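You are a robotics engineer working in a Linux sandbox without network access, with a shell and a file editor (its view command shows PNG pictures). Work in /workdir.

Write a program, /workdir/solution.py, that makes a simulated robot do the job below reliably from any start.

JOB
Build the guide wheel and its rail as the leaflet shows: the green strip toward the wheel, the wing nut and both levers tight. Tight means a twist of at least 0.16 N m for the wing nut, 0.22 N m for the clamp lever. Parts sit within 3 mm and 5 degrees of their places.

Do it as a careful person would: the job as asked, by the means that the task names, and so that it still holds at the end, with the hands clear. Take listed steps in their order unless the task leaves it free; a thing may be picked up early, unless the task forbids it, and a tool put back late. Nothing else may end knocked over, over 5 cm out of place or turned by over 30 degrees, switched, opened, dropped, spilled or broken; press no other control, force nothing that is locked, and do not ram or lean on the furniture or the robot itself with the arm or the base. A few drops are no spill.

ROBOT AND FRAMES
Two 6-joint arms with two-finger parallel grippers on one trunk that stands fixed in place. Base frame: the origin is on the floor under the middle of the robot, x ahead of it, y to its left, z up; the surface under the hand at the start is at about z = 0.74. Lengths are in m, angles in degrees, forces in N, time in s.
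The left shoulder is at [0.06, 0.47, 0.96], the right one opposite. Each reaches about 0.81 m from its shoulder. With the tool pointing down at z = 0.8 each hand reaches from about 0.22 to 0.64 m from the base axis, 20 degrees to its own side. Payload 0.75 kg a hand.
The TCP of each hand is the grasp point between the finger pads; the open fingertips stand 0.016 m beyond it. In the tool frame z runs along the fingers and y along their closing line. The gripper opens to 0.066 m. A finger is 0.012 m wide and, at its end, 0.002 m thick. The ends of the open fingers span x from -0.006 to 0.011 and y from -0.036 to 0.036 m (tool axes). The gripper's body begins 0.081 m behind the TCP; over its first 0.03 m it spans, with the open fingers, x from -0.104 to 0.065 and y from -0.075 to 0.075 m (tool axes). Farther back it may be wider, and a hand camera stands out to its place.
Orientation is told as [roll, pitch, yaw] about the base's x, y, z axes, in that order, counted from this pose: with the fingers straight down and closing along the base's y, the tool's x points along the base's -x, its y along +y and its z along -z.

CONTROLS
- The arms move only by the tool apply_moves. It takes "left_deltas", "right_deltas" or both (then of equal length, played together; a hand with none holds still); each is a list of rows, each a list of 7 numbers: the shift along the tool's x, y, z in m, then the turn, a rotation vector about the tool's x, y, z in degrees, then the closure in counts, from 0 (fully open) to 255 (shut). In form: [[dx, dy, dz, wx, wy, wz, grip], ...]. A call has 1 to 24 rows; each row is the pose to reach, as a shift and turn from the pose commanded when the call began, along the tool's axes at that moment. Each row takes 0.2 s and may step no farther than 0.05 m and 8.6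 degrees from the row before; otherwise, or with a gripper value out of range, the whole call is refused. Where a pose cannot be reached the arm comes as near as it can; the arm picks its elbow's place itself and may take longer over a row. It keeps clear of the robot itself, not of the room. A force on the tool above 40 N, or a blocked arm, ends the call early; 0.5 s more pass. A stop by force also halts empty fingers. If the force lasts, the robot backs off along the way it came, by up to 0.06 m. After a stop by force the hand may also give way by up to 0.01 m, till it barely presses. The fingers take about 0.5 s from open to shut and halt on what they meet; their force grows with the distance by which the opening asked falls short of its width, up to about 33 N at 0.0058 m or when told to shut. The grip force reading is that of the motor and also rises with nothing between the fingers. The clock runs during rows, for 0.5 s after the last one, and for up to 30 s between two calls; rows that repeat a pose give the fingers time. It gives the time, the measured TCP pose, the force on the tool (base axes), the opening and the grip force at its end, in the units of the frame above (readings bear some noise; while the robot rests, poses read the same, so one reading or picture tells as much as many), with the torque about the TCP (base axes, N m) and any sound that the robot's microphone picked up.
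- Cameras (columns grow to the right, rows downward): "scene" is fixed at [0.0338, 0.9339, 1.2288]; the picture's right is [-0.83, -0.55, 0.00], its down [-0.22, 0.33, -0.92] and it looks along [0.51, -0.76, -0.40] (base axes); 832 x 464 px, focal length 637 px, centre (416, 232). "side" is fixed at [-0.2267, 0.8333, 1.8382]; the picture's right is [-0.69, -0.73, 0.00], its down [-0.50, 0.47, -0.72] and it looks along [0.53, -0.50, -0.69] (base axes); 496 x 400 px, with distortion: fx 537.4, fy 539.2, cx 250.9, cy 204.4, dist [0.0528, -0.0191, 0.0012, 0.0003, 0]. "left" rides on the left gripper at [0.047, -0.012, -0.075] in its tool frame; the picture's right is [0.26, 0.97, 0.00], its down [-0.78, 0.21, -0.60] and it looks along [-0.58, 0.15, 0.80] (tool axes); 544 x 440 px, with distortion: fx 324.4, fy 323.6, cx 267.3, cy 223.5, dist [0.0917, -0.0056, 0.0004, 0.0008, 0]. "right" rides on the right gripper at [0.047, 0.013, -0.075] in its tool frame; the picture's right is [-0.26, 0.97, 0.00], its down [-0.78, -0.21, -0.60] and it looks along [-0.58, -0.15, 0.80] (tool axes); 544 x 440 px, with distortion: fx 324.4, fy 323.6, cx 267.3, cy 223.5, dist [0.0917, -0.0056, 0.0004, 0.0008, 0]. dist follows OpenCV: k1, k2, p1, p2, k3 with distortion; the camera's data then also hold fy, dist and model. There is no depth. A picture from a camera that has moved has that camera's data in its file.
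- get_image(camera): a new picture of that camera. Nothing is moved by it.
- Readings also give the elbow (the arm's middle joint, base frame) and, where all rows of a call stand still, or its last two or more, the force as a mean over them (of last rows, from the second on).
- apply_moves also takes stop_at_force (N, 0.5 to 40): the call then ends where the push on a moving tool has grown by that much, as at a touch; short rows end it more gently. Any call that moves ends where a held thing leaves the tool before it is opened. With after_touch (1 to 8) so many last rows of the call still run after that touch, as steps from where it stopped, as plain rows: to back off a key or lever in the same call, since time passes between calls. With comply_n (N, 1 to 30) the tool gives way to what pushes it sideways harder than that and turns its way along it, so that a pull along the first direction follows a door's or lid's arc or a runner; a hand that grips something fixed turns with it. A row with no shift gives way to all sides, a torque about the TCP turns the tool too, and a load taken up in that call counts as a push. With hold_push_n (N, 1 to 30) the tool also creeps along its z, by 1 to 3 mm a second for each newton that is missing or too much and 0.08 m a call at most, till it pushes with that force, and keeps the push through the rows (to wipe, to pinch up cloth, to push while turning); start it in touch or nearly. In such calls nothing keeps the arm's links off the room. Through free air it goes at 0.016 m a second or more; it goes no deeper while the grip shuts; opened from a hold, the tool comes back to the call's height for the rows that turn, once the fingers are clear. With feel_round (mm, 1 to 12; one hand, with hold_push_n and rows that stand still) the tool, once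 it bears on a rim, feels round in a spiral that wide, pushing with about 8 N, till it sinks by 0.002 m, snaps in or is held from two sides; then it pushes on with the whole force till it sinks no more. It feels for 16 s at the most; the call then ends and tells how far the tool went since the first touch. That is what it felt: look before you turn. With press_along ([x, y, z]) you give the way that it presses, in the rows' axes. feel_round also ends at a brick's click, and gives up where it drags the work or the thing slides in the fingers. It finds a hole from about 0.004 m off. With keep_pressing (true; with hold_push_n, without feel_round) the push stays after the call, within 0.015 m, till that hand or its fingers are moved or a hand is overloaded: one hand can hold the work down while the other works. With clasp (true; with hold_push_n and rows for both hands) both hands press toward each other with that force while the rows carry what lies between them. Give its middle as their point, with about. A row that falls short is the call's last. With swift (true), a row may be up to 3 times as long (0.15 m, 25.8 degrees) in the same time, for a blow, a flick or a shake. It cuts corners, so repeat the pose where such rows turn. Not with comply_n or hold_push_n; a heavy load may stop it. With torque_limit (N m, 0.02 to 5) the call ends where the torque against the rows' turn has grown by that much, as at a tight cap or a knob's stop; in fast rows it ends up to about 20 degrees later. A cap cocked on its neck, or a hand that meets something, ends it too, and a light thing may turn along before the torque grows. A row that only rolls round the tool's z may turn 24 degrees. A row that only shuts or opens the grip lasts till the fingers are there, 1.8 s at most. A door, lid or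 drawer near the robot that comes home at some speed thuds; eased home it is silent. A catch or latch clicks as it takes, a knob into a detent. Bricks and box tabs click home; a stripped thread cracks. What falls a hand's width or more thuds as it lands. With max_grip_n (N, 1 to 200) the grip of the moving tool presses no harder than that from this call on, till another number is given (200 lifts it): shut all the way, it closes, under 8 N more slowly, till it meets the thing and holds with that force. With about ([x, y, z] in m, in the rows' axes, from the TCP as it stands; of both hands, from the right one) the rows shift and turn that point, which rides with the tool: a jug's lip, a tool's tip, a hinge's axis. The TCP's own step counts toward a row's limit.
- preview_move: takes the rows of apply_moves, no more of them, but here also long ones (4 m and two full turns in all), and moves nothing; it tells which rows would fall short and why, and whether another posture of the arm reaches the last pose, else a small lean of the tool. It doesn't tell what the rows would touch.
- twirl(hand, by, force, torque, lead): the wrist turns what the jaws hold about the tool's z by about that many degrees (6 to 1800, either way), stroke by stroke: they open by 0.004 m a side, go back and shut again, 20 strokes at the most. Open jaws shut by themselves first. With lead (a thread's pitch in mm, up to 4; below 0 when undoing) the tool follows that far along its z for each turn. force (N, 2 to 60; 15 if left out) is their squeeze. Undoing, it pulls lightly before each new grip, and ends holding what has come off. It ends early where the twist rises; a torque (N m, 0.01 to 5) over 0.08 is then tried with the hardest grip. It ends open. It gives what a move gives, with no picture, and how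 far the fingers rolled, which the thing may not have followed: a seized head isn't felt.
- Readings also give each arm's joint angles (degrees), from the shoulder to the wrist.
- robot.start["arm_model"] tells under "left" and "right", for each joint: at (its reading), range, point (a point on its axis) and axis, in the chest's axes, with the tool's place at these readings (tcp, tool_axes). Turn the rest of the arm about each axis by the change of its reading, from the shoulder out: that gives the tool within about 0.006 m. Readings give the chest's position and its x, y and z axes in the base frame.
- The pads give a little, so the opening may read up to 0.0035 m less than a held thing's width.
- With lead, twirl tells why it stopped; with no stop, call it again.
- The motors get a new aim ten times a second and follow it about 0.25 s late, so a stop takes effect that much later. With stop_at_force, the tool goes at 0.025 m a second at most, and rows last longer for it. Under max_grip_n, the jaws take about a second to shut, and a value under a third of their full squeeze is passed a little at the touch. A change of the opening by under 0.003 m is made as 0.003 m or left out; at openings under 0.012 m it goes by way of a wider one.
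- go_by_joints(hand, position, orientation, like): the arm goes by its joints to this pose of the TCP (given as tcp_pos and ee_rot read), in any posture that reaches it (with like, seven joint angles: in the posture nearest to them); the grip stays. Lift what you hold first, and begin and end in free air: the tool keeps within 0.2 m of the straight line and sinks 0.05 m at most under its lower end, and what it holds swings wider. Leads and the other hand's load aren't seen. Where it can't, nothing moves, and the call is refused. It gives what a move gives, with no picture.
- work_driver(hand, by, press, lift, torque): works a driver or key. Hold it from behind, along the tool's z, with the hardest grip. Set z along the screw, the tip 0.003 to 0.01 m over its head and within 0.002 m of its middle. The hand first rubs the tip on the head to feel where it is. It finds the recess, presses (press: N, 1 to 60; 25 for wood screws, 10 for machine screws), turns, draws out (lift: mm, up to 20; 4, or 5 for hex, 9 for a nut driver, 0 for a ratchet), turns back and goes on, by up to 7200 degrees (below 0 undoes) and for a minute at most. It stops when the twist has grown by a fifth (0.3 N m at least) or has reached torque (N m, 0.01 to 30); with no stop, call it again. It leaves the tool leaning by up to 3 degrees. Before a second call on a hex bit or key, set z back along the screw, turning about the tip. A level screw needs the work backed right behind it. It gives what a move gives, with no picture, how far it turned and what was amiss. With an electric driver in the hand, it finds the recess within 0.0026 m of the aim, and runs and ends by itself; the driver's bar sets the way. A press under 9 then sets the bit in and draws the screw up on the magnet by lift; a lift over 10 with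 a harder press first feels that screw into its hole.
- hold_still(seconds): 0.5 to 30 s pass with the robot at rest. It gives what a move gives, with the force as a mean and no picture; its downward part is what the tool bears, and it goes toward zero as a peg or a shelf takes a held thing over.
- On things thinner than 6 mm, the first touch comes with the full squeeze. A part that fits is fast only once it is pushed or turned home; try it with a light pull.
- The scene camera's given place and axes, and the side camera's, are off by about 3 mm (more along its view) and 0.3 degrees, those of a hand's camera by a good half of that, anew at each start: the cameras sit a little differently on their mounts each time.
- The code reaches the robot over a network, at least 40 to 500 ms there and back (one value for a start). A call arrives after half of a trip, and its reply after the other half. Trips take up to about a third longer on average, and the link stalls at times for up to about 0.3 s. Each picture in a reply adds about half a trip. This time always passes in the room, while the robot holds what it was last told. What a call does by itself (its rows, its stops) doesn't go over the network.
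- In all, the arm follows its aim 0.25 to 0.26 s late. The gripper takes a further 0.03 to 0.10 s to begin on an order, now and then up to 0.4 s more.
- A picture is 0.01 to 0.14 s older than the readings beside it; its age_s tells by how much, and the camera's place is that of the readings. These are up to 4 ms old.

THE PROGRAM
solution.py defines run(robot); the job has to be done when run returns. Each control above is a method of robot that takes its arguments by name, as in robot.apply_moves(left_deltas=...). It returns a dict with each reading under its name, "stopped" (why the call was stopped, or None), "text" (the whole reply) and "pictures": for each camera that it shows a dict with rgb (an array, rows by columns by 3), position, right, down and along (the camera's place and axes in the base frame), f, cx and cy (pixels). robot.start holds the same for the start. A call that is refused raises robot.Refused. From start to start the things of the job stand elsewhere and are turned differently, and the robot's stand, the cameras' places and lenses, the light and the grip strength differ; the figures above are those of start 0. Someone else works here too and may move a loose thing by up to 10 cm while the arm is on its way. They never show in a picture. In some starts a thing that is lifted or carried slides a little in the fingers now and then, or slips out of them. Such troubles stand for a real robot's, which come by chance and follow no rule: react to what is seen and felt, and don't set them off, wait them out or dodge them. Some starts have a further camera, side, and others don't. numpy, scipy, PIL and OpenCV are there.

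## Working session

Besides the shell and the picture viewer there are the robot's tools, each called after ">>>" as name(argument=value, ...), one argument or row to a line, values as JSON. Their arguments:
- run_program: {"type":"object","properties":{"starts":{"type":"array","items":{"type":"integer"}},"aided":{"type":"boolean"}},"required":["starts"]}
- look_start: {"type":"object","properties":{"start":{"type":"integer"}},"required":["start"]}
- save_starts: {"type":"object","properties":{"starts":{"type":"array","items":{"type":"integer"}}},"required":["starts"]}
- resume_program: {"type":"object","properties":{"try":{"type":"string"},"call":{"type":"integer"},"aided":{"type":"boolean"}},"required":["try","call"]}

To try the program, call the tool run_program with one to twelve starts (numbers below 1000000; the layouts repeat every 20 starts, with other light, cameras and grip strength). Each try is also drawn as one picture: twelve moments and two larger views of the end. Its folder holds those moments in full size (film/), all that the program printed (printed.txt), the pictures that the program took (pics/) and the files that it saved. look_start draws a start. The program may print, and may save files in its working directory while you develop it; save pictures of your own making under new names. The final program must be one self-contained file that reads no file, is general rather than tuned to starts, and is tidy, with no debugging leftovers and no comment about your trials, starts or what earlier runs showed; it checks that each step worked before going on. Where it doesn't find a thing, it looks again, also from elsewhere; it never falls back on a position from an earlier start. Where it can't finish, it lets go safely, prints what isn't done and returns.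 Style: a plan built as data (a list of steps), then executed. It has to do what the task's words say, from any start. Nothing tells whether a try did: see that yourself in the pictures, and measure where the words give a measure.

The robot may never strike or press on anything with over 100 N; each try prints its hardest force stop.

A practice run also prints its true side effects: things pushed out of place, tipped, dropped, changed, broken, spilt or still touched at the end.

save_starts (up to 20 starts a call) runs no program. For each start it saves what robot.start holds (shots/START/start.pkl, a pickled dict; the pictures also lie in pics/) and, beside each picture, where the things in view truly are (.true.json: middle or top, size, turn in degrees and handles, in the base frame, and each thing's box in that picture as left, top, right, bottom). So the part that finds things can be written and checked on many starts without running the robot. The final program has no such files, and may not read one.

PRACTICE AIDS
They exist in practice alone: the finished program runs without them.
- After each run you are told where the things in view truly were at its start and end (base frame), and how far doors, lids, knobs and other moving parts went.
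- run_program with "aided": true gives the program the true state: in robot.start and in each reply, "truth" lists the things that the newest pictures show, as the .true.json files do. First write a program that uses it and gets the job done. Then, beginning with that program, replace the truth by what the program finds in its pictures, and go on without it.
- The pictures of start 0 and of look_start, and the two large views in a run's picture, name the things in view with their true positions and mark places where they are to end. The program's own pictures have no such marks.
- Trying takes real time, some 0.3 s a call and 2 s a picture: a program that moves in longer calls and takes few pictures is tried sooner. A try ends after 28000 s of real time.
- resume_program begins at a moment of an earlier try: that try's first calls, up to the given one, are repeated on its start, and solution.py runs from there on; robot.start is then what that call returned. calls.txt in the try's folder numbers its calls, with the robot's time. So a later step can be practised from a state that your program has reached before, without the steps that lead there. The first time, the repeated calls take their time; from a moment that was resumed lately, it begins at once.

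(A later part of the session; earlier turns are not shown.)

```bash
cd /workdir; cat runs/024_start8/printed.txt
```

```text
l [ 0.1 -1.   0.5] [-0.5  1.4 -0.5] [-0.2  0.2 -0.4] [-0.1  1.8 -0.7] | [ 0.2 -0.7 -0.6] [-0.1  0.  -0.5] [ 0.1 -0.9  1.2] [ 0.06 -0.03  0.07  0.07  0.27 -0.46]
l [ 0.4  0.5 -1.1] [-0.4 -0.7  0.1] [0.3 0.2 0.6] [ 1.   0.8 -0.4] | [ 0.7  0.8 -0.3] [-0.5 -0.4  0.2] [-0.  -0.6 -0.8] [ 0.01 -0.14  0.12 -0.21 -0.06  0.13]
l [ 0.2  0.1 -0.8] [ 0.7 -1.1 -1.6] [-0.3 -1.5  1.3] [ 1.7 -0.2  2.3] | [-0.5  0.1  0.9] [-0.7 -0.2 -1.7] [-0.6 -0.1 -1.2] [ 0.06 -0.19  0.12  0.1  -0.48  0.1 ]
l [-0.7 -0.5 -0.2] [1.6 0.3 1.1] [ 1.  -0.3 -0. ] [-0.7 -1.7 -1.3] | [-0.3  0.7 -0.5] [-0.6  1.3 -2.3] [-0.2 -0.9  1.5] [-0.08  0.17 -0.38  0.67  0.09 -0.88]
l [0.  0.6 0.8] [-0.8  1.  -2.1] [ 1.4 -0.   1.8] [ 1.5 -0.9  2.4] | [-0.5 -0.9 -0.7] [-0.9 -0.2  0.4] [-0.7  0.9 -1.5] [ 0.09  0.21 -0.63  0.02  0.4   0.03]
l [-0.  -0.3  0.1] [ 0.2  0.1 -0.3] [1.8 0.8 0.5] [-0.3 -0.1  0.1] | [0.4 0.6 0.9] [ 0.2  0.8 -1.2] [-0.4 -1.4 -0.1] [-0.09 -0.02  0.02  0.28  0.1  -0.28]
l [-0.1  0.8 -0.9] [ 0.6 -1.7  2.3] [ 0.9 -0.9  2.7] [ 0.5 -1.2  1.4] | [ 0.8  0.6 -0. ] [-0.6  0.1 -0.4] [-1.1  0.1 -1.7] [ 0.06 -0.05 -0.24 -0.21 -0.03  0.18]
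r [ 0.3 -0.5  0.1] [-0.7 -0.3 -1.2] [-0.2  0.  -0.8] [-0.3  0.2 -0.5] | [-0.4  1.  -2.1] [ 0.4 -0.7  1.1] [0.5 0.1 0.6] [ 0.02 -0.16  0.24 -0.56 -0.14  0.63]
r [ 0.4 -0.3  0.1] [ 0.  -0.  -1.1] [ 0.   0.2 -0.4] [ 0.3  0.9 -1.1] | [ 0.4  0.2 -0.2] [-1.  -0.3  0.6] [ 0.2  0.5 -0.4] [-0.05  0.07 -0.15  0.02  0.2   0.02]
r [-0.5  0.2 -0.1] [0.8 1.6 1.9] [0.2 0.7 1.7] [0.2 0.3 2.2] | [-0.2 -0.2 -1.5] [-0.6  0.   0.6] [ 0.5 -1.  -1.2] [ 0.01  0.01 -0.3   0.2   0.02 -0.14]
r [ 0.4 -0.8 -0.6] [ 0.8  0.5 -0.3] [ 0.8 -0.2 -1.3] [-0.2  0.2 -0.3] | [-1.3 -0.2  0.4] [-0.   0.1 -0.4] [0.8 0.5 0.3] [-0.06  0.09 -0.17 -0.19  0.17 -0.15]
r [-0.8  0.2 -0.7] [1.1 0.3 2.6] [1.  0.5 3.3] [ 0.4 -0.2  1.8] | [-0.6 -0.4 -0.1] [-0.7  0.4 -2.4] [ 0.4  0.1 -0.6] [-0.06 -0.26 -0.02  0.08 -0.12 -0.22]
r [ 1.6  0.3 -0.7] [ 0.4 -0.4  1. ] [ 0.2 -1.6  0.7] [ 0.1 -1.5  0.6] | [0.1 0.7 0.5] [-0.5 -0.2  0.5] [ 0.4  0.4 -1.6] [-0.03 -0.18  0.12 -0.21 -0.05  0.08]
r [-0.3  0.3 -0.3] [-0.2  0.  -0.3] [-0.  -0.3  1.3] [-0.5  0.5  1.4] | [ 1.1  0.6 -0.4] [-0.4 -0.  -0.8] [-0.4 -0.1  0.7] [-0.03 -0.11  0.04 -0.11  0.12 -0.24]
[[0.58 0.52 0.6 ]
 [0.75 0.88 1.41]
 [0.8  0.73 1.5 ]
 [0.74 0.95 1.41]]
```

```bash
cd /workdir; wc -l src/*.py dev/*.py; cat src/a_base.py src/b_arm.py
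```

```text
   175 src/a_base.py
   196 src/b_arm.py
   205 src/c_vision.py
   130 src/d_calibration.py
    35 src/e_parts.py
    94 src/f_room.py
   201 src/g_planner.py
    69 src/h_cell.py
   134 src/j_handling.py
    81 src/k_rail.py
    18 dev/an1.py
    19 dev/an2.py
    27 dev/cam.py
    54 dev/dims.py
    29 dev/em1.py
    40 dev/em2.py
    14 dev/em3.py
    34 dev/em4.py
    38 dev/fg1.py
    25 dev/fx1.py
    28 dev/fx2.py
    45 dev/fx3.py
    50 dev/fx4.py
    49 dev/fx5.py
     4 dev/harness.py
    17 dev/hb.py
    45 dev/kin.py
    12 dev/lf.py
    44 dev/lib0.py
    42 dev/lib1.py
     6 dev/pics.py
    29 dev/pl1.py
    34 dev/pt.py
    15 dev/pt2.py
    16 dev/pv.py
    14 dev/sheet.py
    20 dev/sv1.py
     7 dev/sv2.py
    23 dev/sv3.py
    15 dev/top.py
    88 dev/vis0.py
    18 dev/viz.py
    50 dev/xp.py
    60 dev/xq.py
    85 dev/xr.py
  2434 total
"""Builds the guide wheel and its rail with two arms, guided by the hand cameras."""
import itertools

import cv2
import numpy as np

MM = 1e-3
DEG = np.pi / 180
UP = np.array([0.0, 0.0, 1.0])
HANDS = ("left", "right")


class Trouble(Exception):
    """A step did not work out."""


# ---------------------------------------------------------------- poses

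def rx(a):
    c, s = np.cos(a), np.sin(a)
    return np.array([[1, 0, 0], [0, c, -s], [0, s, c]])


def ry(a):
    c, s = np.cos(a), np.sin(a)
    return np.array([[c, 0, s], [0, 1, 0], [-s, 0, c]])


def rz(a):
    c, s = np.cos(a), np.sin(a)
    return np.array([[c, -s, 0], [s, c, 0], [0, 0, 1]])


def rot(vector):
    return cv2.Rodrigues(np.array(vector, float))[0]


def rotvec(R):
    v = np.array([R[2, 1] - R[1, 2], R[0, 2] - R[2, 0], R[1, 0] - R[0, 1]]) / 2
    sine, cosine = np.linalg.norm(v), (np.trace(R) - 1) / 2
    if cosine < -0.9:
        return cv2.Rodrigues(np.ascontiguousarray(R))[0].ravel()
    return v * np.arctan2(sine, cosine) / max(sine, 1e-12)


def pose(p=(0, 0, 0), R=np.eye(3)):
    T = np.eye(4)
    T[:3, :3], T[:3, 3] = R, p
    return T


def inv(T):
    return pose(-T[:3, :3].T @ T[:3, 3], T[:3, :3].T)


def put(T, points):
    return np.asarray(points, float) @ T[:3, :3].T + T[:3, 3]


def moved(T, shift):
    T = np.array(T)
    T[..., :3, 3] += shift
    return T


def raised(T, height):
    return moved(T, UP * height)


def twisted(T, twist):
    """T turned about its own origin by twist[:3] and shifted by twist[3:], in base axes."""
    return pose(T[:3, 3] + twist[3:], rot(twist[:3]) @ T[:3, :3])


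def twist_to(A, B):
    return np.r_[rotvec(B[:3, :3] @ A[:3, :3].T), B[:3, 3] - A[:3, 3]]


def between(start, goal, step, count=None):
    """Poses on the straight way from start to goal: so many, or else in steps no longer than the given one."""
    twist = twist_to(start, goal)
    count = count or int(max(np.linalg.norm(twist[3:]) / step, np.linalg.norm(twist[:3]) / (6 * DEG))) + 1
    return [twisted(start, twist * (i + 1) / count) for i in range(count)]


def carried(lever):
    """Maps a twist about one point to the same twist about the point that lies lever from it."""
    M = np.eye(6)
    M[3:, :3] = np.cross(np.eye(3), lever).T
    return M


def unit(v):
    return np.asarray(v, float) / (np.linalg.norm(v, axis=-1, keepdims=True) + 1e-12)


def wrap(angle, period=2 * np.pi):
    return (angle + period / 2) % period - period / 2


def yaw_of(T):
    return np.arctan2(T[1, 0], T[0, 0])


def tilt_of(T):
    return np.arccos(np.clip(T[2, 2], -1, 1))


def spread(turn, shift):
    """Covariance of a twist from standard deviations in degrees and millimetres."""
    return np.diag(np.r_[np.ones(3) * turn * DEG, np.ones(3) * shift * MM] ** 2)


# ---------------------------------------------------------------- arm geometry

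TOOL_DOWN = np.diag([-1.0, 1.0, -1.0])
FLANGE = np.array([[0, 0, 1.0], [0, 1, 0], [-1, 0, 0]])
UPPER_ARM, FOREARM, HAND = np.array([0.05955, 0, 0.3]), 0.3, 0.1997
REACH = 0.602
JOINT_LOW = np.array([-172, -101, -80, -172, 4, -172]) * DEG
JOINT_HIGH = np.array([172, 69.8, 85, 172, 123, 172]) * DEG
JAW = 0.066
CAMERA_MOUNT = {"left": pose([0.04715, -0.01246, -0.0753], rot([-0.5447, -0.4193, 1.2642])),
                "right": pose([0.04715, 0.01246, -0.0753], rot([-0.4488, -0.5830, 1.7603]))}


def chain(shoulder, q):
    """Tool pose, joint axes and points on them."""
    R1 = rz(q[0])
    R2 = R1 @ ry(q[1])
    R3 = R2 @ ry(q[2])
    R5 = R3 @ rx(q[3]) @ ry(q[4])
    elbow = shoulder + R2 @ UPPER_ARM
    wrist = elbow + FOREARM * R3[:, 0]
    axes = np.array([UP, R1[:, 1], R1[:, 1], R3[:, 0], R5[:, 1], R5[:, 0]])
    points = np.array([shoulder, shoulder, elbow, wrist, wrist, wrist])
    return pose(wrist + HAND * R5[:, 0], R5 @ rx(q[5]) @ FLANGE), axes, points


def jacobian(axes, points, at):
    return np.vstack([axes.T, np.cross(axes, at - points).T])


def postures(shoulder, T, reach=REACH):
    """Joint angles, elbow up and wrist bent forward, for one tool pose or many; not a number if out of reach."""
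    x, y, z = np.moveaxis(T[..., :3, 3] - HAND * T[..., :3, 2] - shoulder, -1, 0)
    out, upper = np.hypot(x, y), np.linalg.norm(UPPER_ARM)
    span = np.hypot(out, z)
    span = np.where((span > 0.12) & (span < reach), span, np.nan)
    rise = np.arctan2(z, out) + np.arccos((upper ** 2 + span ** 2 - FOREARM ** 2) / (2 * upper * span))
    q0, q1 = np.arctan2(y, x), np.pi / 2 - rise - np.arctan2(UPPER_ARM[0], UPPER_ARM[2])
    dip = np.arctan2(upper * np.sin(rise) - z, out - upper * np.cos(rise))
    along = np.stack([np.cos(q0) * np.cos(dip), np.sin(q0) * np.cos(dip), -np.sin(dip)], -1)
    across = np.stack([-np.sin(q0), np.cos(q0), 0 * q0], -1)
    M = np.stack([along, across, np.cross(along, across)], -2) @ T[..., :3, :3] @ FLANGE.T
    q3, q4 = np.arctan2(M[..., 1, 0], -M[..., 2, 0]), np.arccos(np.clip(M[..., 0, 0], -1, 1))
    return np.stack([q0, q1, dip - q1, q3, q4, np.arctan2(M[..., 0, 1], M[..., 0, 2])], -1)


def weight_arms(axes, points, T):
    """Lever arms that the weights of upper arm, forearm and hand have about each joint."""
    down = np.cross(axes, UP)
    return np.c_[(down @ (points[2] - points[1])) * [1, 1, 0, 0, 0, 0],
                 (down @ (points[3] - points[2])) * [1, 1, 1, 0, 0, 0],
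                 down @ (T[:3, 3] - points[3])]


def euler(R):
    M = R @ TOOL_DOWN
    return np.array([np.arctan2(M[2, 1], M[2, 2]), -np.arcsin(np.clip(M[2, 0], -1, 1)), np.arctan2(M[1, 0], M[0, 0])])


def leaning(azimuth, lean):
    """Tool axes with the fingers closing level and pointing lean away from straight down, toward azimuth."""
    return rz(azimuth) @ ry(-lean) @ TOOL_DOWN
from a_base import *  # DEV


# ---------------------------------------------------------------- moving the arms

# Joint servos: degrees of sag per metre of lever arm, at rest, per N m of load, and their friction band.
SAG = np.array([[0, 0, 0], [-2.6, -2.3, -1.35], [0, -2.0, -0.45], [0, 0, -3.0], [0, 0, -1.05], [0, 0, 0]]) * DEG
SAG_AT_REST = np.array([0, 0.15, 0.12, 0, 0, 0]) * DEG
SOFTNESS = np.array([0.22, 0.35, 0.3, 1.4, 0.8, 1.0]) * DEG
BAND = np.array([0.1, 0.08, 0.3, 0.15, 0.22, 0.15]) * DEG
BAND_UNDER_LOAD = np.array([0, 1.27, 0.3, 0, 0, 0]) * DEG
# What is unknown about an arm: joint zeros, flex under its own weight, and how its camera sits.
UNKNOWN = np.r_[[3 * DEG] * 6, [0.6 * DEG] * 4, [0.2 * DEG] * 3, [1.7 * MM] * 3]


class Arm:
    """One arm: its readings, its calibration, and commands that allow for sag and friction."""

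    def __init__(self, rig, side):
        self.rig, self.side = rig, side
        self.sign = 1 if side == "left" else -1
        start = rig.robot.start
        self.shoulder = np.add(start["chest position"], start["arm_model"][side]["point"][1])
        self.errors = np.zeros(len(UNKNOWN))
        self.way = np.zeros(6)
        self.trim = np.zeros(3)
        self.load = 0.0
        self.closure = 0
        self.thing, self.held = None, None
        self.read(start)
        self.aim = self.q.copy()
        self.command = chain(self.shoulder, self.q)[0]

    def read(self, reply):
        """Takes the readings in; the joint angles are refined with the finer pose readings."""
        side, flip = self.side, -self.sign
        a = np.radians(reply[side + "_joint angles"])
        coarse = np.array([flip * a[0], a[1], a[3] - np.pi / 2, flip * a[4], a[5], flip * a[6]])
        roll, pitch, yaw = np.radians(reply[side + "_ee_rot"])
        told = pose(reply[side + "_tcp_pos"], rz(yaw) @ ry(pitch) @ rx(roll) @ TOOL_DOWN)
        T, axes, points = chain(self.shoulder, coarse)
        weight = np.r_[[1 / 8e-4] * 3, [1e4] * 6, [1 / 6e-4] * 6]
        elbow = jacobian(axes, points, points[2])[3:] * [1, 1, 0, 0, 0, 0]
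        A = np.vstack([jacobian(axes, points, T[:3, 3]), elbow, np.eye(6)])
        b = np.r_[twist_to(T, told), reply[side + "_elbow"] - points[2], np.zeros(6)]
        self.q = coarse + np.linalg.lstsq(A * weight[:, None], b * weight, rcond=None)[0]
        self.opening = reply[side + "_grip_width"]
        self.force, self.torque = np.array(reply[side + "_force"]), np.array(reply[side + "_torque"])

    def error_terms(self, q):
        """Maps the first ten unknowns to joint errors."""
        T, axes, points = chain(self.shoulder, q)
        arms = weight_arms(axes, points, T).sum(1)
        return np.c_[np.eye(6), np.diag(arms)[:, 1:5]]

    def true_joints(self, q):
        return q + self.error_terms(q) @ self.errors[:10]

    def tool_at(self, q):
        return chain(self.shoulder, self.true_joints(q))[0]

    @property
    def tool(self):
        return self.tool_at(self.q)

    @property
    def mount(self):
        return twisted(CAMERA_MOUNT[self.side], self.errors[10:])

    def camera_at(self, q):
        """Camera pose at joint readings q, and how it changes with the unknowns."""
        T, axes, points = chain(self.shoulder, self.true_joints(q))
        camera = T @ self.mount
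        by_joints = jacobian(axes, points, camera[:3, 3])
        return camera, np.c_[by_joints @ self.error_terms(q), np.kron(np.eye(2), T[:3, :3])], by_joints

    def joints_for(self, T):
        q = postures(self.shoulder, T, REACH + 3 * MM)
        if np.isfinite(q).all():
            q = q - self.error_terms(q) @ self.errors[:10]
            if np.maximum(q - JOINT_HIGH, JOINT_LOW - q).max() < 1.5 * DEG:
                return np.minimum(q, JOINT_HIGH)
        raise Trouble(f"the {self.side} arm cannot reach a pose")

    def lead(self, q, way):
        """The pose to command so that joints that travel the given way come to rest at q."""
        T, axes, points = chain(self.shoulder, q)
        arms = weight_arms(axes, points, T)
        borne = self.load * jacobian(axes, points, T[:3, 3])[5]
        band = BAND + BAND_UNDER_LOAD * np.abs(arms.sum(1))
        return q + (SAG * arms).sum(1) + SAG_AT_REST + SOFTNESS * borne + band * way

    def go(self, q):
        """Goes by the joints, through free air."""
        self.way, self.trim = np.sign(q - self.q), np.zeros(3)
        c = self.lead(q, self.way)
        T, flip = chain(self.shoulder, c)[0], -self.sign
        like = np.degrees([flip * c[0], c[1], 0, c[2] + np.pi / 2, flip * c[3], c[4], flip * c[5]])
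        self.rig.move([self], "go_by_joints", hand=self.side, position=T[:3, 3].tolist(),
                      orientation=np.degrees(euler(T[:3, :3])).tolist(), like=like.tolist())
        self.aim, self.command = q.copy(), T

    def line(self, goal, step=20 * MM, count=None):
        """Poses on the straight way from the last aim to goal."""
        return between(self.tool_at(self.aim), goal, step, count)

    def commands(self, poses):
        """What to command for the tool to pass through poses."""
        path = [self.joints_for(T) for T in poses]
        out, last = [], self.q if len(path) == 1 else self.aim
        for q in path:
            travel = q - last
            self.way = np.where(np.abs(travel) > 0.02 * DEG, np.sign(travel), self.way)
            out.append(moved(chain(self.shoulder, self.lead(q, self.way))[0], self.trim))
            last = q
        self.aim = path[-1].copy()
        return out

    def rows(self, commands):
        base, self.command = inv(self.command), commands[-1]
        steps = [base @ T for T in commands]
        return [[*T[:3, 3].tolist(), *np.degrees(rotvec(T[:3, :3])).tolist(), self.closure] for T in steps]

    def play(self, poses, **options):
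        return self.rig.play({self: poses}, **options)

    def slide(self, goal, step=20 * MM, **options):
        return self.play(self.line(goal, step), **options)

    def send(self, rows, **options):
        return self.rig.move([self], "apply_moves", **{self.side + "_deltas": rows}, **options)

    def halted(self):
        """After a stop the command is taken to be where the arm has got to."""
        self.aim = self.q.copy()
        self.command = moved(chain(self.shoulder, self.lead(self.q, self.way))[0], self.trim)

    def roll(self, angle, step=22 * DEG, **options):
        """Turns the last joint alone."""
        count = int(abs(angle) / step) + 1
        for first in range(0, count, 24):
            turns = np.arange(1, min(24, count - first) + 1) * angle / count
            self.command = self.command @ pose(R=rz(turns[-1]))
            self.aim[5] += turns[-1]
            if self.send([[0, 0, 0, 0, 0, float(turn / DEG), self.closure] for turn in turns], **options):
                return True
        return False

    def allow_for(self, goal, point):
        """Allows from now on for what a point of the tool has missed its goal by."""
        self.trim = self.trim + 0.7 * np.clip(put(goal, point) - put(self.tool, point), -5 * MM, 5 * MM)

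    def creep(self, goal, point, step=4 * MM):
        self.slide(goal, step)
        self.allow_for(goal, point)

    def jaws(self, opening):
        self.closure = int(round(255 * np.clip(1 - opening / JAW, 0, 1)))
        self.send(self.rows([self.command] * 3))


class Rig:
    """The robot's controls, with both arms kept up to date."""

    def __init__(self, robot):
        self.robot = robot
        self.arms = {side: Arm(self, side) for side in HANDS}

    def call(self, control, **arguments):
        try:
            reply = getattr(self.robot, control)(**arguments)
        except self.robot.Refused as refusal:
            raise Trouble(f"{control} was refused: {refusal}") from None
        if "left_tcp_pos" in reply:
            for arm in self.arms.values():
                arm.read(reply)
        return reply

    def move(self, arms, control, **arguments):
        """Calls a control that moves arms, and tells whether it ended at a limit that it was given."""
        stopped = self.call(control, **arguments)["stopped"]
        if stopped:
            for arm in arms:
                arm.halted()
            if not {"stop_at_force", "torque_limit"} & set(arguments):
                raise Trouble(f"a move was stopped: {stopped}")
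        return bool(stopped)

    def play(self, paths, **options):
        """Takes the tools of one or both arms through equally many poses."""
        commands = {arm: arm.commands(path) for arm, path in paths.items()}
        for i in range(0, max(map(len, paths.values())), 24):
            rows = {arm.side + "_deltas": arm.rows(poses[i:i + 24]) for arm, poses in commands.items()}
            if self.move(paths, "apply_moves", **rows, **options):
                return True
        return False
```

```bash
cd /workdir; cat src/c_vision.py src/d_calibration.py src/e_parts.py
```

```text
from b_arm import *  # DEV


# ---------------------------------------------------------------- pictures and edge models

# Points of one finger in tool axes, y counted from its inner face: tip corners, inner edge, outer edge.
FINGER = np.array([[8.8, 0, 15.9], [-1.0, -0.2, 15.6], [-24.3, 6.2, -50], [8.8, 1.5, 15.9], [17.8, 22.4, -30]]) * MM
RED, DARK = (1, 0, 0), (-0.4, -0.4, -0.4)
KNUCKLE = np.array([[19, 60, -60], [-28, 60, -60], [-28, 7, -60], [25, 28, -42]]) * MM


class Shot:
    """A picture with its camera's pose and lens, and the pixels that the fingers hide."""

    def __init__(self, picture, camera=None):
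        self.rgb = np.ascontiguousarray(picture["rgb"])
        self.image = cv2.GaussianBlur(self.rgb.astype(np.float32), (0, 0), 0.7)
        self.hidden = np.zeros(self.rgb.shape[:2], np.uint8)
        self.focal = np.array([picture["f"], picture.get("fy", picture["f"])], float)
        self.centre = np.array([picture["cx"], picture["cy"]], float)
        self.lens = np.array(picture.get("dist", np.zeros(5)), float)
        if camera is None:
            u, _, v = np.linalg.svd(np.array([picture["right"], picture["down"], picture["along"]], float).T)
            camera = pose(picture["position"], u @ v)
        self.camera = camera

    def project(self, points):
        """Pixels of points; those behind the camera or far aside land outside the picture."""
        local = put(inv(self.camera), points)
        xy = local[..., :2] / np.maximum(local[..., 2:], 1e-4)
        xy /= np.maximum(np.linalg.norm(xy, axis=-1, keepdims=True) / 2.5, 1)
        x, y, r = xy[..., 0], xy[..., 1], (xy ** 2).sum(-1)
        k1, k2, p1, p2, k3 = self.lens
        bent = np.stack([2 * p1 * x * y + p2 * (r + 2 * x * x), p1 * (r + 2 * y * y) + 2 * p2 * x * y], -1)
        return (xy * (1 + r * (k1 + r * (k2 + r * k3)))[..., None] + bent) * self.focal + self.centre

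    def hide_fingers(self, tool, opening):
        for side in (1, -1):
            corners = (np.vstack([FINGER, KNUCKLE]) + [0, opening / 2, 0]) * [1, side, 1]
            steps = np.linspace(0, 1, 12)[:, None, None, None]
            pixels = self.project(put(tool, corners * steps + corners[:, None] * (1 - steps)))
            cv2.fillConvexPoly(self.hidden, cv2.convexHull(pixels.reshape(-1, 2).round().astype(np.int32)), 1)
        self.hidden = cv2.dilate(self.hidden, np.ones((7, 7), np.uint8))

    def colours(self, pixels):
        """Colours at a two-dimensional array of pixels, and which of them are in view."""
        u, v = pixels[..., 0].astype(np.float32), pixels[..., 1].astype(np.float32)
        return (cv2.remap(self.image, u, v, cv2.INTER_LINEAR, borderMode=cv2.BORDER_REPLICATE),
                cv2.remap(self.hidden, u, v, cv2.INTER_NEAREST, borderValue=1) == 0)

    def edges_near(self, pixels, normals, keys, sigma):
        """Offsets along the normals to the places where the key colours fall off, and how clear they are."""
        span = np.ceil(3 * sigma.max()) + 2
        steps = np.arange(-span, span + 0.1, 0.5)
        lines = pixels[:, None] + steps[:, None] * normals[:, None]
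        aside = 1.5 * normals[:, None, ::-1] * [1, -1]
        colour, seen = self.colours(lines)
        colour = (colour + self.colours(lines + aside)[0] + self.colours(lines - aside)[0]) / 3
        level = np.einsum("nlc,nc->nl", colour, keys)
        fall, steps = level[:, :-2] - level[:, 2:], steps[2:-2]
        before, here, after = fall[:, :-2], fall[:, 1:-1], fall[:, 2:]
        peak = (here >= before) & (here > after) & (here > 1.5) & seen[:, 1:-3] & seen[:, 3:-1]
        merit = peak * here * np.exp(-0.5 * (steps / (1.5 * sigma[:, None])) ** 2)
        best = np.arange(len(pixels)), merit.argmax(1)
        a, b, c = before[best], here[best], after[best]
        offset = steps[best[1]] + 0.25 * (a - c) / np.minimum(a - 2 * b + c, -1e-6)
        found = merit[best] > 0
        return np.where(found, offset, 0), found * np.minimum(b / 8, 1)


def circle(radius, corners=72):
    a = np.arange(corners) * 2 * np.pi / corners
    return radius * np.c_[np.cos(a), np.sin(a)]


def rectangle(x0, x1, y0, y1):
    return np.array([[x0, y0], [x1, y0], [x1, y1], [x0, y1]], float)


class Prism:
    """A convex outline (mm, anticlockwise) drawn out along z, perhaps with bevelled rims and a bore.

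    lines maps the names of the edges worth matching to colour weights that make the prism the brighter side.
    """

    def __init__(self, corners, low, high, lines=None, bore=0, bevel=0, crease=90, at=np.eye(4)):
        self.corners = np.array(corners, float) * MM
        self.low, self.high, self.bore, self.bevel = low * MM, high * MM, bore * MM, bevel * MM
        self.keys = {name: key for names, key in (lines or {}).items() for name in names.split()}
        self.crease, self.at = crease * DEG, at
        sides = np.roll(self.corners, -1, 0) - self.corners
        self.outward = unit(sides)[:, ::-1] * [1, -1]
        self.ends = np.r_[0, np.cumsum(np.linalg.norm(sides, axis=1))]
        skin = self.skin(2 * MM)
        self.centre, self.half = (skin.max(0) + skin.min(0)) / 2, (skin.max(0) - skin.min(0)) / 2 + 2 * MM

    def distance(self, points):
        """How far points lie outside the prism; below zero inside it."""
        points = put(inv(self.at), points)
        aside = (points[:, :2] @ self.outward.T - (self.outward * self.corners).sum(1)).max(1)
        if self.bore:
            aside = np.maximum(aside, self.bore - np.hypot(points[:, 0], points[:, 1]))
        beyond = np.maximum(points[:, 2] - self.high, self.low - points[:, 2])
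        return np.hypot(np.maximum(aside, 0), np.maximum(beyond, 0)) + np.minimum(np.maximum(aside, beyond), 0)

    def skin(self, spacing):
        """Points on the upper and lower outline."""
        base = self.contour(spacing)[0]
        return put(self.at, np.vstack([np.c_[base, np.full(len(base), z)] for z in (self.low, self.high)]))

    def hides(self, points, eye):
        """Which points are hidden from the eye by this prism."""
        points, eye = put(inv(self.at), points), put(inv(self.at), eye)
        rays = eye - points
        normals = np.vstack([np.c_[self.outward, np.zeros(len(self.outward))], UP, -UP])
        room = np.r_[(self.outward * self.corners).sum(1), self.high, -self.low] - 0.2 * MM - points @ normals.T
        rate = rays @ normals.T + 1e-12
        enter = np.where(rate < 0, room / rate, 0).max(1)
        leave = np.where(rate > 0, room / rate, 1).min(1)
        radii = [np.linalg.norm((points + t[:, None] * rays)[:, :2], axis=1) for t in (enter, leave)]
        return (enter < leave) & (np.maximum(*radii) > self.bore)

    def contour(self, spacing):
        """Evenly spaced points round the outline, and the outward normals there."""
        count = max(int(self.ends[-1] / spacing), 24)
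        way = (np.arange(count) + 0.5) * self.ends[-1] / count
        closed = np.vstack([self.corners, self.corners[:1]])
        points = np.stack([np.interp(way, self.ends, column) for column in closed.T], 1)
        return points, self.outward[np.searchsorted(self.ends, way) - 1]

    def edges(self, eye, spacing):
        """Rows of point, direction (with the prism on its left) and colour key, for the edges that face the eye."""
        eye = put(inv(self.at), eye)
        ring = circle(1, max(int(2 * np.pi * self.bore / spacing), 20))
        contours = [(*self.contour(spacing), ("rim", "crease", "foot")), (self.bore * ring, -ring, ("bore", "bore", ""))]
        found = []
        for (base, outward, names), (cap, up) in itertools.product(contours, ((self.high, 1), (self.low, -1))):
            facing, above = ((eye[:2] - base) * outward).sum(1), up * (eye[2] - cap)
            view, along = np.arctan2(facing, above), up * np.c_[-outward[:, 1], outward[:, 0], 0 * facing]
            kinds = ((view + np.pi / 2, (above > 0) & (facing < 0), along),
                     (0 * view + self.crease, (above > 0) & (facing > 0), along),
                     (view - np.pi / 2, (above < 0) & (facing > 0), -along))
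            for name, (slope, shown, directions) in zip(names, kinds):
                inset = self.bevel * (np.c_[np.sin(slope), np.cos(slope)] - 1)
                points = np.c_[base + inset[:, :1] * outward, cap + up * inset[:, 1]]
                found.append((name, points[shown], directions[shown]))
        front = 1 * (((eye[:2] - self.corners) * self.outward).sum(1) > 0)
        count = max(int((self.high - self.low) / spacing), 3)
        heights = np.linspace(self.low + self.bevel, self.high - self.bevel, 2 * count + 1)[1::2]
        changes = np.roll(front, 1) - front
        for i in np.flatnonzero(changes):
            points = np.c_[np.tile(self.corners[i], (count, 1)), heights]
            found.append(("sides", points, np.tile(changes[i] * UP, (count, 1))))
        return np.vstack([np.zeros((0, 9))] + [
            np.c_[put(self.at, points), directions @ self.at[:3, :3].T, np.tile(self.keys[name], (len(points), 1))]
            for name, points, directions in found if name in self.keys])


def outline(shape, T, eye, others=()):
    """Edge points, directions and key colours of a shape at pose T, without what it or other things hide."""
    local = put(inv(T), eye)
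    found = []
    for prism in shape:
        rows = prism.edges(local, 0.015 * np.linalg.norm(local))
        for other in shape:
            if other is not prism:
                rows = rows[~other.hides(rows[:, :3], local)]
        found.append(rows)
    rows = np.vstack(found)
    rows = np.c_[put(T, rows[:, :3]), rows[:, 3:6] @ T[:3, :3].T, rows[:, 6:]]
    for other_shape, place in others:
        for prism in other_shape:
            rows = rows[~prism.hides(put(inv(place), rows[:, :3]), put(inv(place), eye))]
    return rows[:, :3], rows[:, 3:6], rows[:, 6:]


def match(shot, points, directions, keys, sigma):
    """For the model points in view: which they are, pixels per metre across the edge, offsets and weights."""
    pixels = shot.project(points)
    seen = np.flatnonzero(shot.colours(pixels[None])[1][0]) if len(points) else []
    if len(seen) == 0:
        return np.zeros(0, int), np.zeros((0, 3)), np.zeros(0), np.zeros(0)
    pixels = pixels[seen]
    slopes = (shot.project(points[seen, None] + 1e-5 * np.eye(3)) - pixels[:, None]) / 1e-5
    normals = unit(np.einsum("nk,nkp->np", directions[seen], slopes))[:, ::-1] * [-1, 1]
    offset, clear = shot.edges_near(pixels, normals, keys[seen], np.full(len(seen), float(sigma)))
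    return seen, np.einsum("np,nkp->nk", normals, slopes), offset, clear / (1 + (offset / sigma) ** 2) ** 2


class Fit:
    """The pose of a shape that matches a picture best, given a guess and its covariance."""

    def __init__(self, shot, shape, guess, covariance, search, others=(), start=None):
        self.pose, prior = guess if start is None else start, np.linalg.inv(covariance)
        for sigma in np.r_[np.geomspace(max(search, 1), 1, 2 + int(2.5 * np.log(max(search, 1)))), 0.8]:
            points, directions, keys = outline(shape, self.pose, shot.camera[:3, 3], others)
            seen, slopes, offset, weight = match(shot, points, directions, keys, sigma)
            J = np.c_[np.cross(points[seen] - self.pose[:3, 3], slopes), slopes]
            weighted = J.T * weight / max(sigma, 1) ** 2
            self.information = weighted @ J
            self.covariance = np.linalg.inv(self.information + prior)
            step = self.covariance @ (weighted @ offset + prior @ twist_to(self.pose, guess))
            self.pose = twisted(self.pose, step)
        self.count, self.support = len(seen), weight.sum()
        self.score = self.support / max(self.count, 12)
from c_vision import *  # DEV


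# ---------------------------------------------------------------- calibration on the base plate

BENCH = 0.74
# The plate's frame stands on the bench under the axle, with x toward the studs.
PLATE = [Prism(rectangle(-34.5, 134.3, -149.4, 149.4), 0, 10, {"rim crease": RED}, bevel=1.5)]


class FingerEdges:
    """The edges of both open fingers, in the tool's frame."""

    def edges(self, eye, spacing):
        found = []
        for side in (1, -1):
            a, b, inner, c, outer = (FINGER + [0, JAW / 2, 0]) * [1, side, 1]
            for start, end, count in ((a, b, 6), (b, inner, 20), ((c + outer) / 2, c, 12)):
                points = start + np.outer((np.arange(count) + 0.5) / count, end - start)
                found.append(np.c_[points, np.tile([*side * unit(end - start), *DARK], (count, 1))])
        return np.vstack(found)


def overhead(shot, xs, ys, z):
    """The picture laid on a level plane: colours, and what is in view, by x and y."""
    grid = np.stack([*np.meshgrid(xs, ys, indexing="ij"), np.full((len(xs), len(ys)), z)], -1)
    return shot.colours(shot.project(grid))


def bench_coloured(colour):
    red, green, blue = np.moveaxis(colour, -1, 0)
    return (red < 0.86 * green) & (blue > 0.82 * green) & (blue < 1.2 * green)


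def pale_patch(shot, inside, around, near=None):
    """Merit and rough pose of a pale rectangle with bench round it; both are given as x0, x1, y0, y1 in mm."""
    xs, ys = np.arange(0.1, 1.1, 0.004), np.arange(-0.6, 0.6, 0.004)
    colour, seen = overhead(shot, xs, ys, BENCH + 10 * MM)
    pale = (colour[..., 0] > 0.87 * colour[..., 1]) & (colour[..., 2] > 0.7 * colour[..., 1]) & (colour.sum(-1) > 200)
    evidence = ((1.0 * pale - bench_coloured(colour)) * seen).astype(np.float32)
    cells = np.stack([*np.mgrid[-66:67, -66:67], np.zeros((133, 133))], -1) * 4
    best = (-np.inf, np.eye(4))
    for yaw in np.arange(-30, 31, 3) * DEG:
        x, y, _ = np.moveaxis(cells @ rz(yaw), -1, 0)
        core, whole = [(x > x0) & (x < x1) & (y > y0) & (y < y1) for x0, x1, y0, y1 in (inside, around)]
        weights = (core / core.sum() - (whole & ~core) / (whole & ~core).sum()) / 2
        merit = cv2.filter2D(evidence, -1, weights.astype(np.float32), borderType=cv2.BORDER_CONSTANT)
        if near is not None:
            merit *= np.hypot(xs[:, None] - near[0], ys - near[1]) < near[2]
        i, j = np.unravel_index(merit.argmax(), merit.shape)
        if merit[i, j] > best[0]:
            best = merit[i, j], pose([xs[i], ys[j], BENCH], rz(yaw))
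    return best


def plate_guess(shot, near=None):
    return pale_patch(shot, (-35, 135, -150, 150), (-59, 159, -174, 174), near)


def leaflet_guess(shot, plate):
    """Merit and pose of the middle of the leaflet's lower edge."""
    return pale_patch(shot, (0, 20, -210, 210), (-24, 20, -250, 250), (*put(plate, [0.27, 0, 0])[:2], 0.18))


class Calibration:
    """Estimates the errors of both arms and the plate's pose together, from all sightings."""

    def __init__(self, arms, plate):
        self.arms, self.first_guess = arms, plate
        size = len(UNKNOWN)
        self.slots = {side: slice(i * size, (i + 1) * size) for i, side in enumerate(HANDS)}
        self.prior = np.r_[UNKNOWN, UNKNOWN, 10 * DEG, 0.05, 0.05, 0.01]
        self.values = np.zeros(len(self.prior))
        self.covariance = np.diag(self.prior ** 2)
        self.sightings = []

    @property
    def plate(self):
        return twisted(self.first_guess, np.r_[0, 0, self.values[-4:]])

    def view(self, arm, q):
        """The camera's pose, the thing that it is checked on, and how their mismatch varies with the unknowns."""
        J = np.zeros((6, len(self.values)))
        if q is None:
            J[:, self.slots[arm.side]][:, 10:] = carried(-arm.mount[:3, 3])
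            return arm.mount, np.eye(4), J, spread(0.05, 0.15)
        camera, by_errors, by_joints = arm.camera_at(q)
        across = carried(self.plate[:3, 3] - camera[:3, 3])
        J[:, self.slots[arm.side]], J[2:, -4:] = across @ by_errors, -np.eye(4)
        scatter = by_joints @ by_joints.T * (0.03 * DEG) ** 2 + spread(0.03, 0.1)
        return camera, self.plate, J, across @ scatter @ across.T

    def doubt(self, arm, q):
        """Covariance of the plate's pose as the camera would see it."""
        _, _, J, scatter = self.view(arm, q)
        return J @ self.covariance @ J.T + scatter

    def add(self, arm, q, camera, fit):
        """Takes in a sighting of the plate at joint readings q, or of the fingers if q is None."""
        noise = np.linalg.inv(fit.information + np.linalg.inv(spread(20, 100)))
        self.sightings.append((arm, q, inv(camera) @ fit.pose, noise))
        for turn in range(5):
            H, b = np.diag(self.prior ** -2), -self.values / self.prior ** 2
            for arm, q, relative, noise in self.sightings:
                camera, thing, J, scatter = self.view(arm, q)
                miss, weight = twist_to(thing, camera @ relative), np.linalg.inv(noise + scatter)
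                if turn > 1:
                    weight /= 1 + miss @ weight @ miss / 20
                H, b = H + J.T @ weight @ J, b - J.T @ weight @ miss
            self.covariance = np.linalg.inv(H)
            self.values = self.values + self.covariance @ b
            for side, slot in self.slots.items():
                self.arms[side].errors = self.values[slot]

    def check_fingers(self, arm, picture):
        shot = Shot(picture, arm.mount)
        fit = Fit(shot, [FingerEdges()], np.eye(4), self.doubt(arm, None), 12)
        if fit.score > 0.5:
            self.add(arm, None, shot.camera, fit)
        return fit

    def check_plate(self, arm, shot, others=()):
        doubt = self.doubt(arm, arm.q)
        fit = Fit(shot, PLATE, self.plate, doubt, np.clip(1500 * np.sqrt(np.trace(doubt[3:, 3:])), 3, 16), others)
        if fit.score < 0.7:
            again = Fit(shot, PLATE, self.plate, doubt, 12, others, plate_guess(shot, (*self.plate[:2, 3], 0.1))[1])
            fit = again if again.support > fit.support else fit
        if fit.score > 0.65 and fit.count > 40:
            self.add(arm, arm.q.copy(), shot.camera, fit)
        return fit
from d_calibration import *  # DEV


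# ---------------------------------------------------------------- the parts

FACE, SILHOUETTE = "rim crease bore", "rim foot sides"
SCARLET, BLUE = (0.8, -0.8, 0), (0, -1.1, 0.85)
WING = [[10, 4.4], [23.6, 10.4], [23.6, 22.8], [21.1, 24.8], [4, 16.9]]
HOLE = 0.115

# Each frame stands in the middle of the part's underside, as it is fitted.
SHAPES = {
    "bush": [Prism(circle(15.85), 0, 14.2, {"crease bore": RED, "rim": (0.6, 0, -0.6), "foot sides": (0, 0, -1)}, 6.45, 1)],
    "disc": [Prism(circle(79.8), 0, 3.5, {"rim crease": RED}, 6.3, 0.5),
             Prism(circle(33.8), 3.5, 6, None, 6.3),
             Prism(circle(15), 6, 50, {"crease bore": RED}, 6.3, 0.7)],
    "tyre": [Prism(circle(53.8), 0, 35.8, {SILHOUETTE: (0.7, 0, -0.7), "bore": RED}, 35.4, 3.6, 57)],
    "hub": [Prism(circle(35.2), 0, 20, {"foot sides": RED}, 16.4, 1),
            Prism(circle(44.2), 20, 24, {"rim crease": RED}, 16.4, 0.7),
            Prism(circle(25.9), 24, 37.2, {FACE: RED}, 16.4, 0.7)],
    "bearing": [Prism(circle(15.7), 0, 15.9, {FACE: RED}, 6.4, 0.8),
                Prism(circle(13.4), 16.1, 16.2, {FACE: (-1, 0, 0)}, 8.9)],
    "spacer": [Prism(circle(11.9), 0, 11.9, {"crease bore": (1.5, 0, 0), SILHOUETTE: (0, -0.6, -0.6)}, 6.3, 0.7)],
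    "nut": [Prism(circle(12), 0, 15.4, {SILHOUETTE: SCARLET, "crease bore": RED}, 4.1, 0.7),
            *[Prism(WING, -3, 3, {SILHOUETTE: SCARLET}, 0, 1, at=pose(R=rz(a) @ rx(np.pi / 2))) for a in (0, np.pi)]],
    "sleeve": [Prism(circle(16.35), 0, 42, {FACE: RED}, 4.6, 0.8)],
    "rail": [Prism(rectangle(-149.8, 149.8, -13.2, 12.8), 0, 15.8, {"rim crease": RED}, 0, 0.7),
             Prism([[-149.8, 12.8], [149.8, 12.8], [134.3, 21.8], [-134.3, 21.8]], 0, 15.4, {SILHOUETTE: (0, 0.8, -1)}),
             *[Prism(circle(5.6), 15.7, 15.8, {"bore": RED}, 4.6, at=pose([x, 0, 0])) for x in (HOLE, -HOLE)]],
    "lever": [Prism(circle(15.8), 0, 16, {SILHOUETTE: BLUE}, 4.2, 1),
              Prism(circle(14), 16, 42.9, {SILHOUETTE: BLUE}, 0, 4.5),
              Prism([[6, -9.1], [61.3, -5.6], [61.3, 5.6], [6, 9.1]], 34.1, 42.9, {SILHOUETTE: BLUE}, 0, 1.5)],
}
# How a lever lies on its side, with the handle along x.
LYING = pose([0, 0, 0.0175], rx(95 * DEG) @ rz(-7 * DEG))
```

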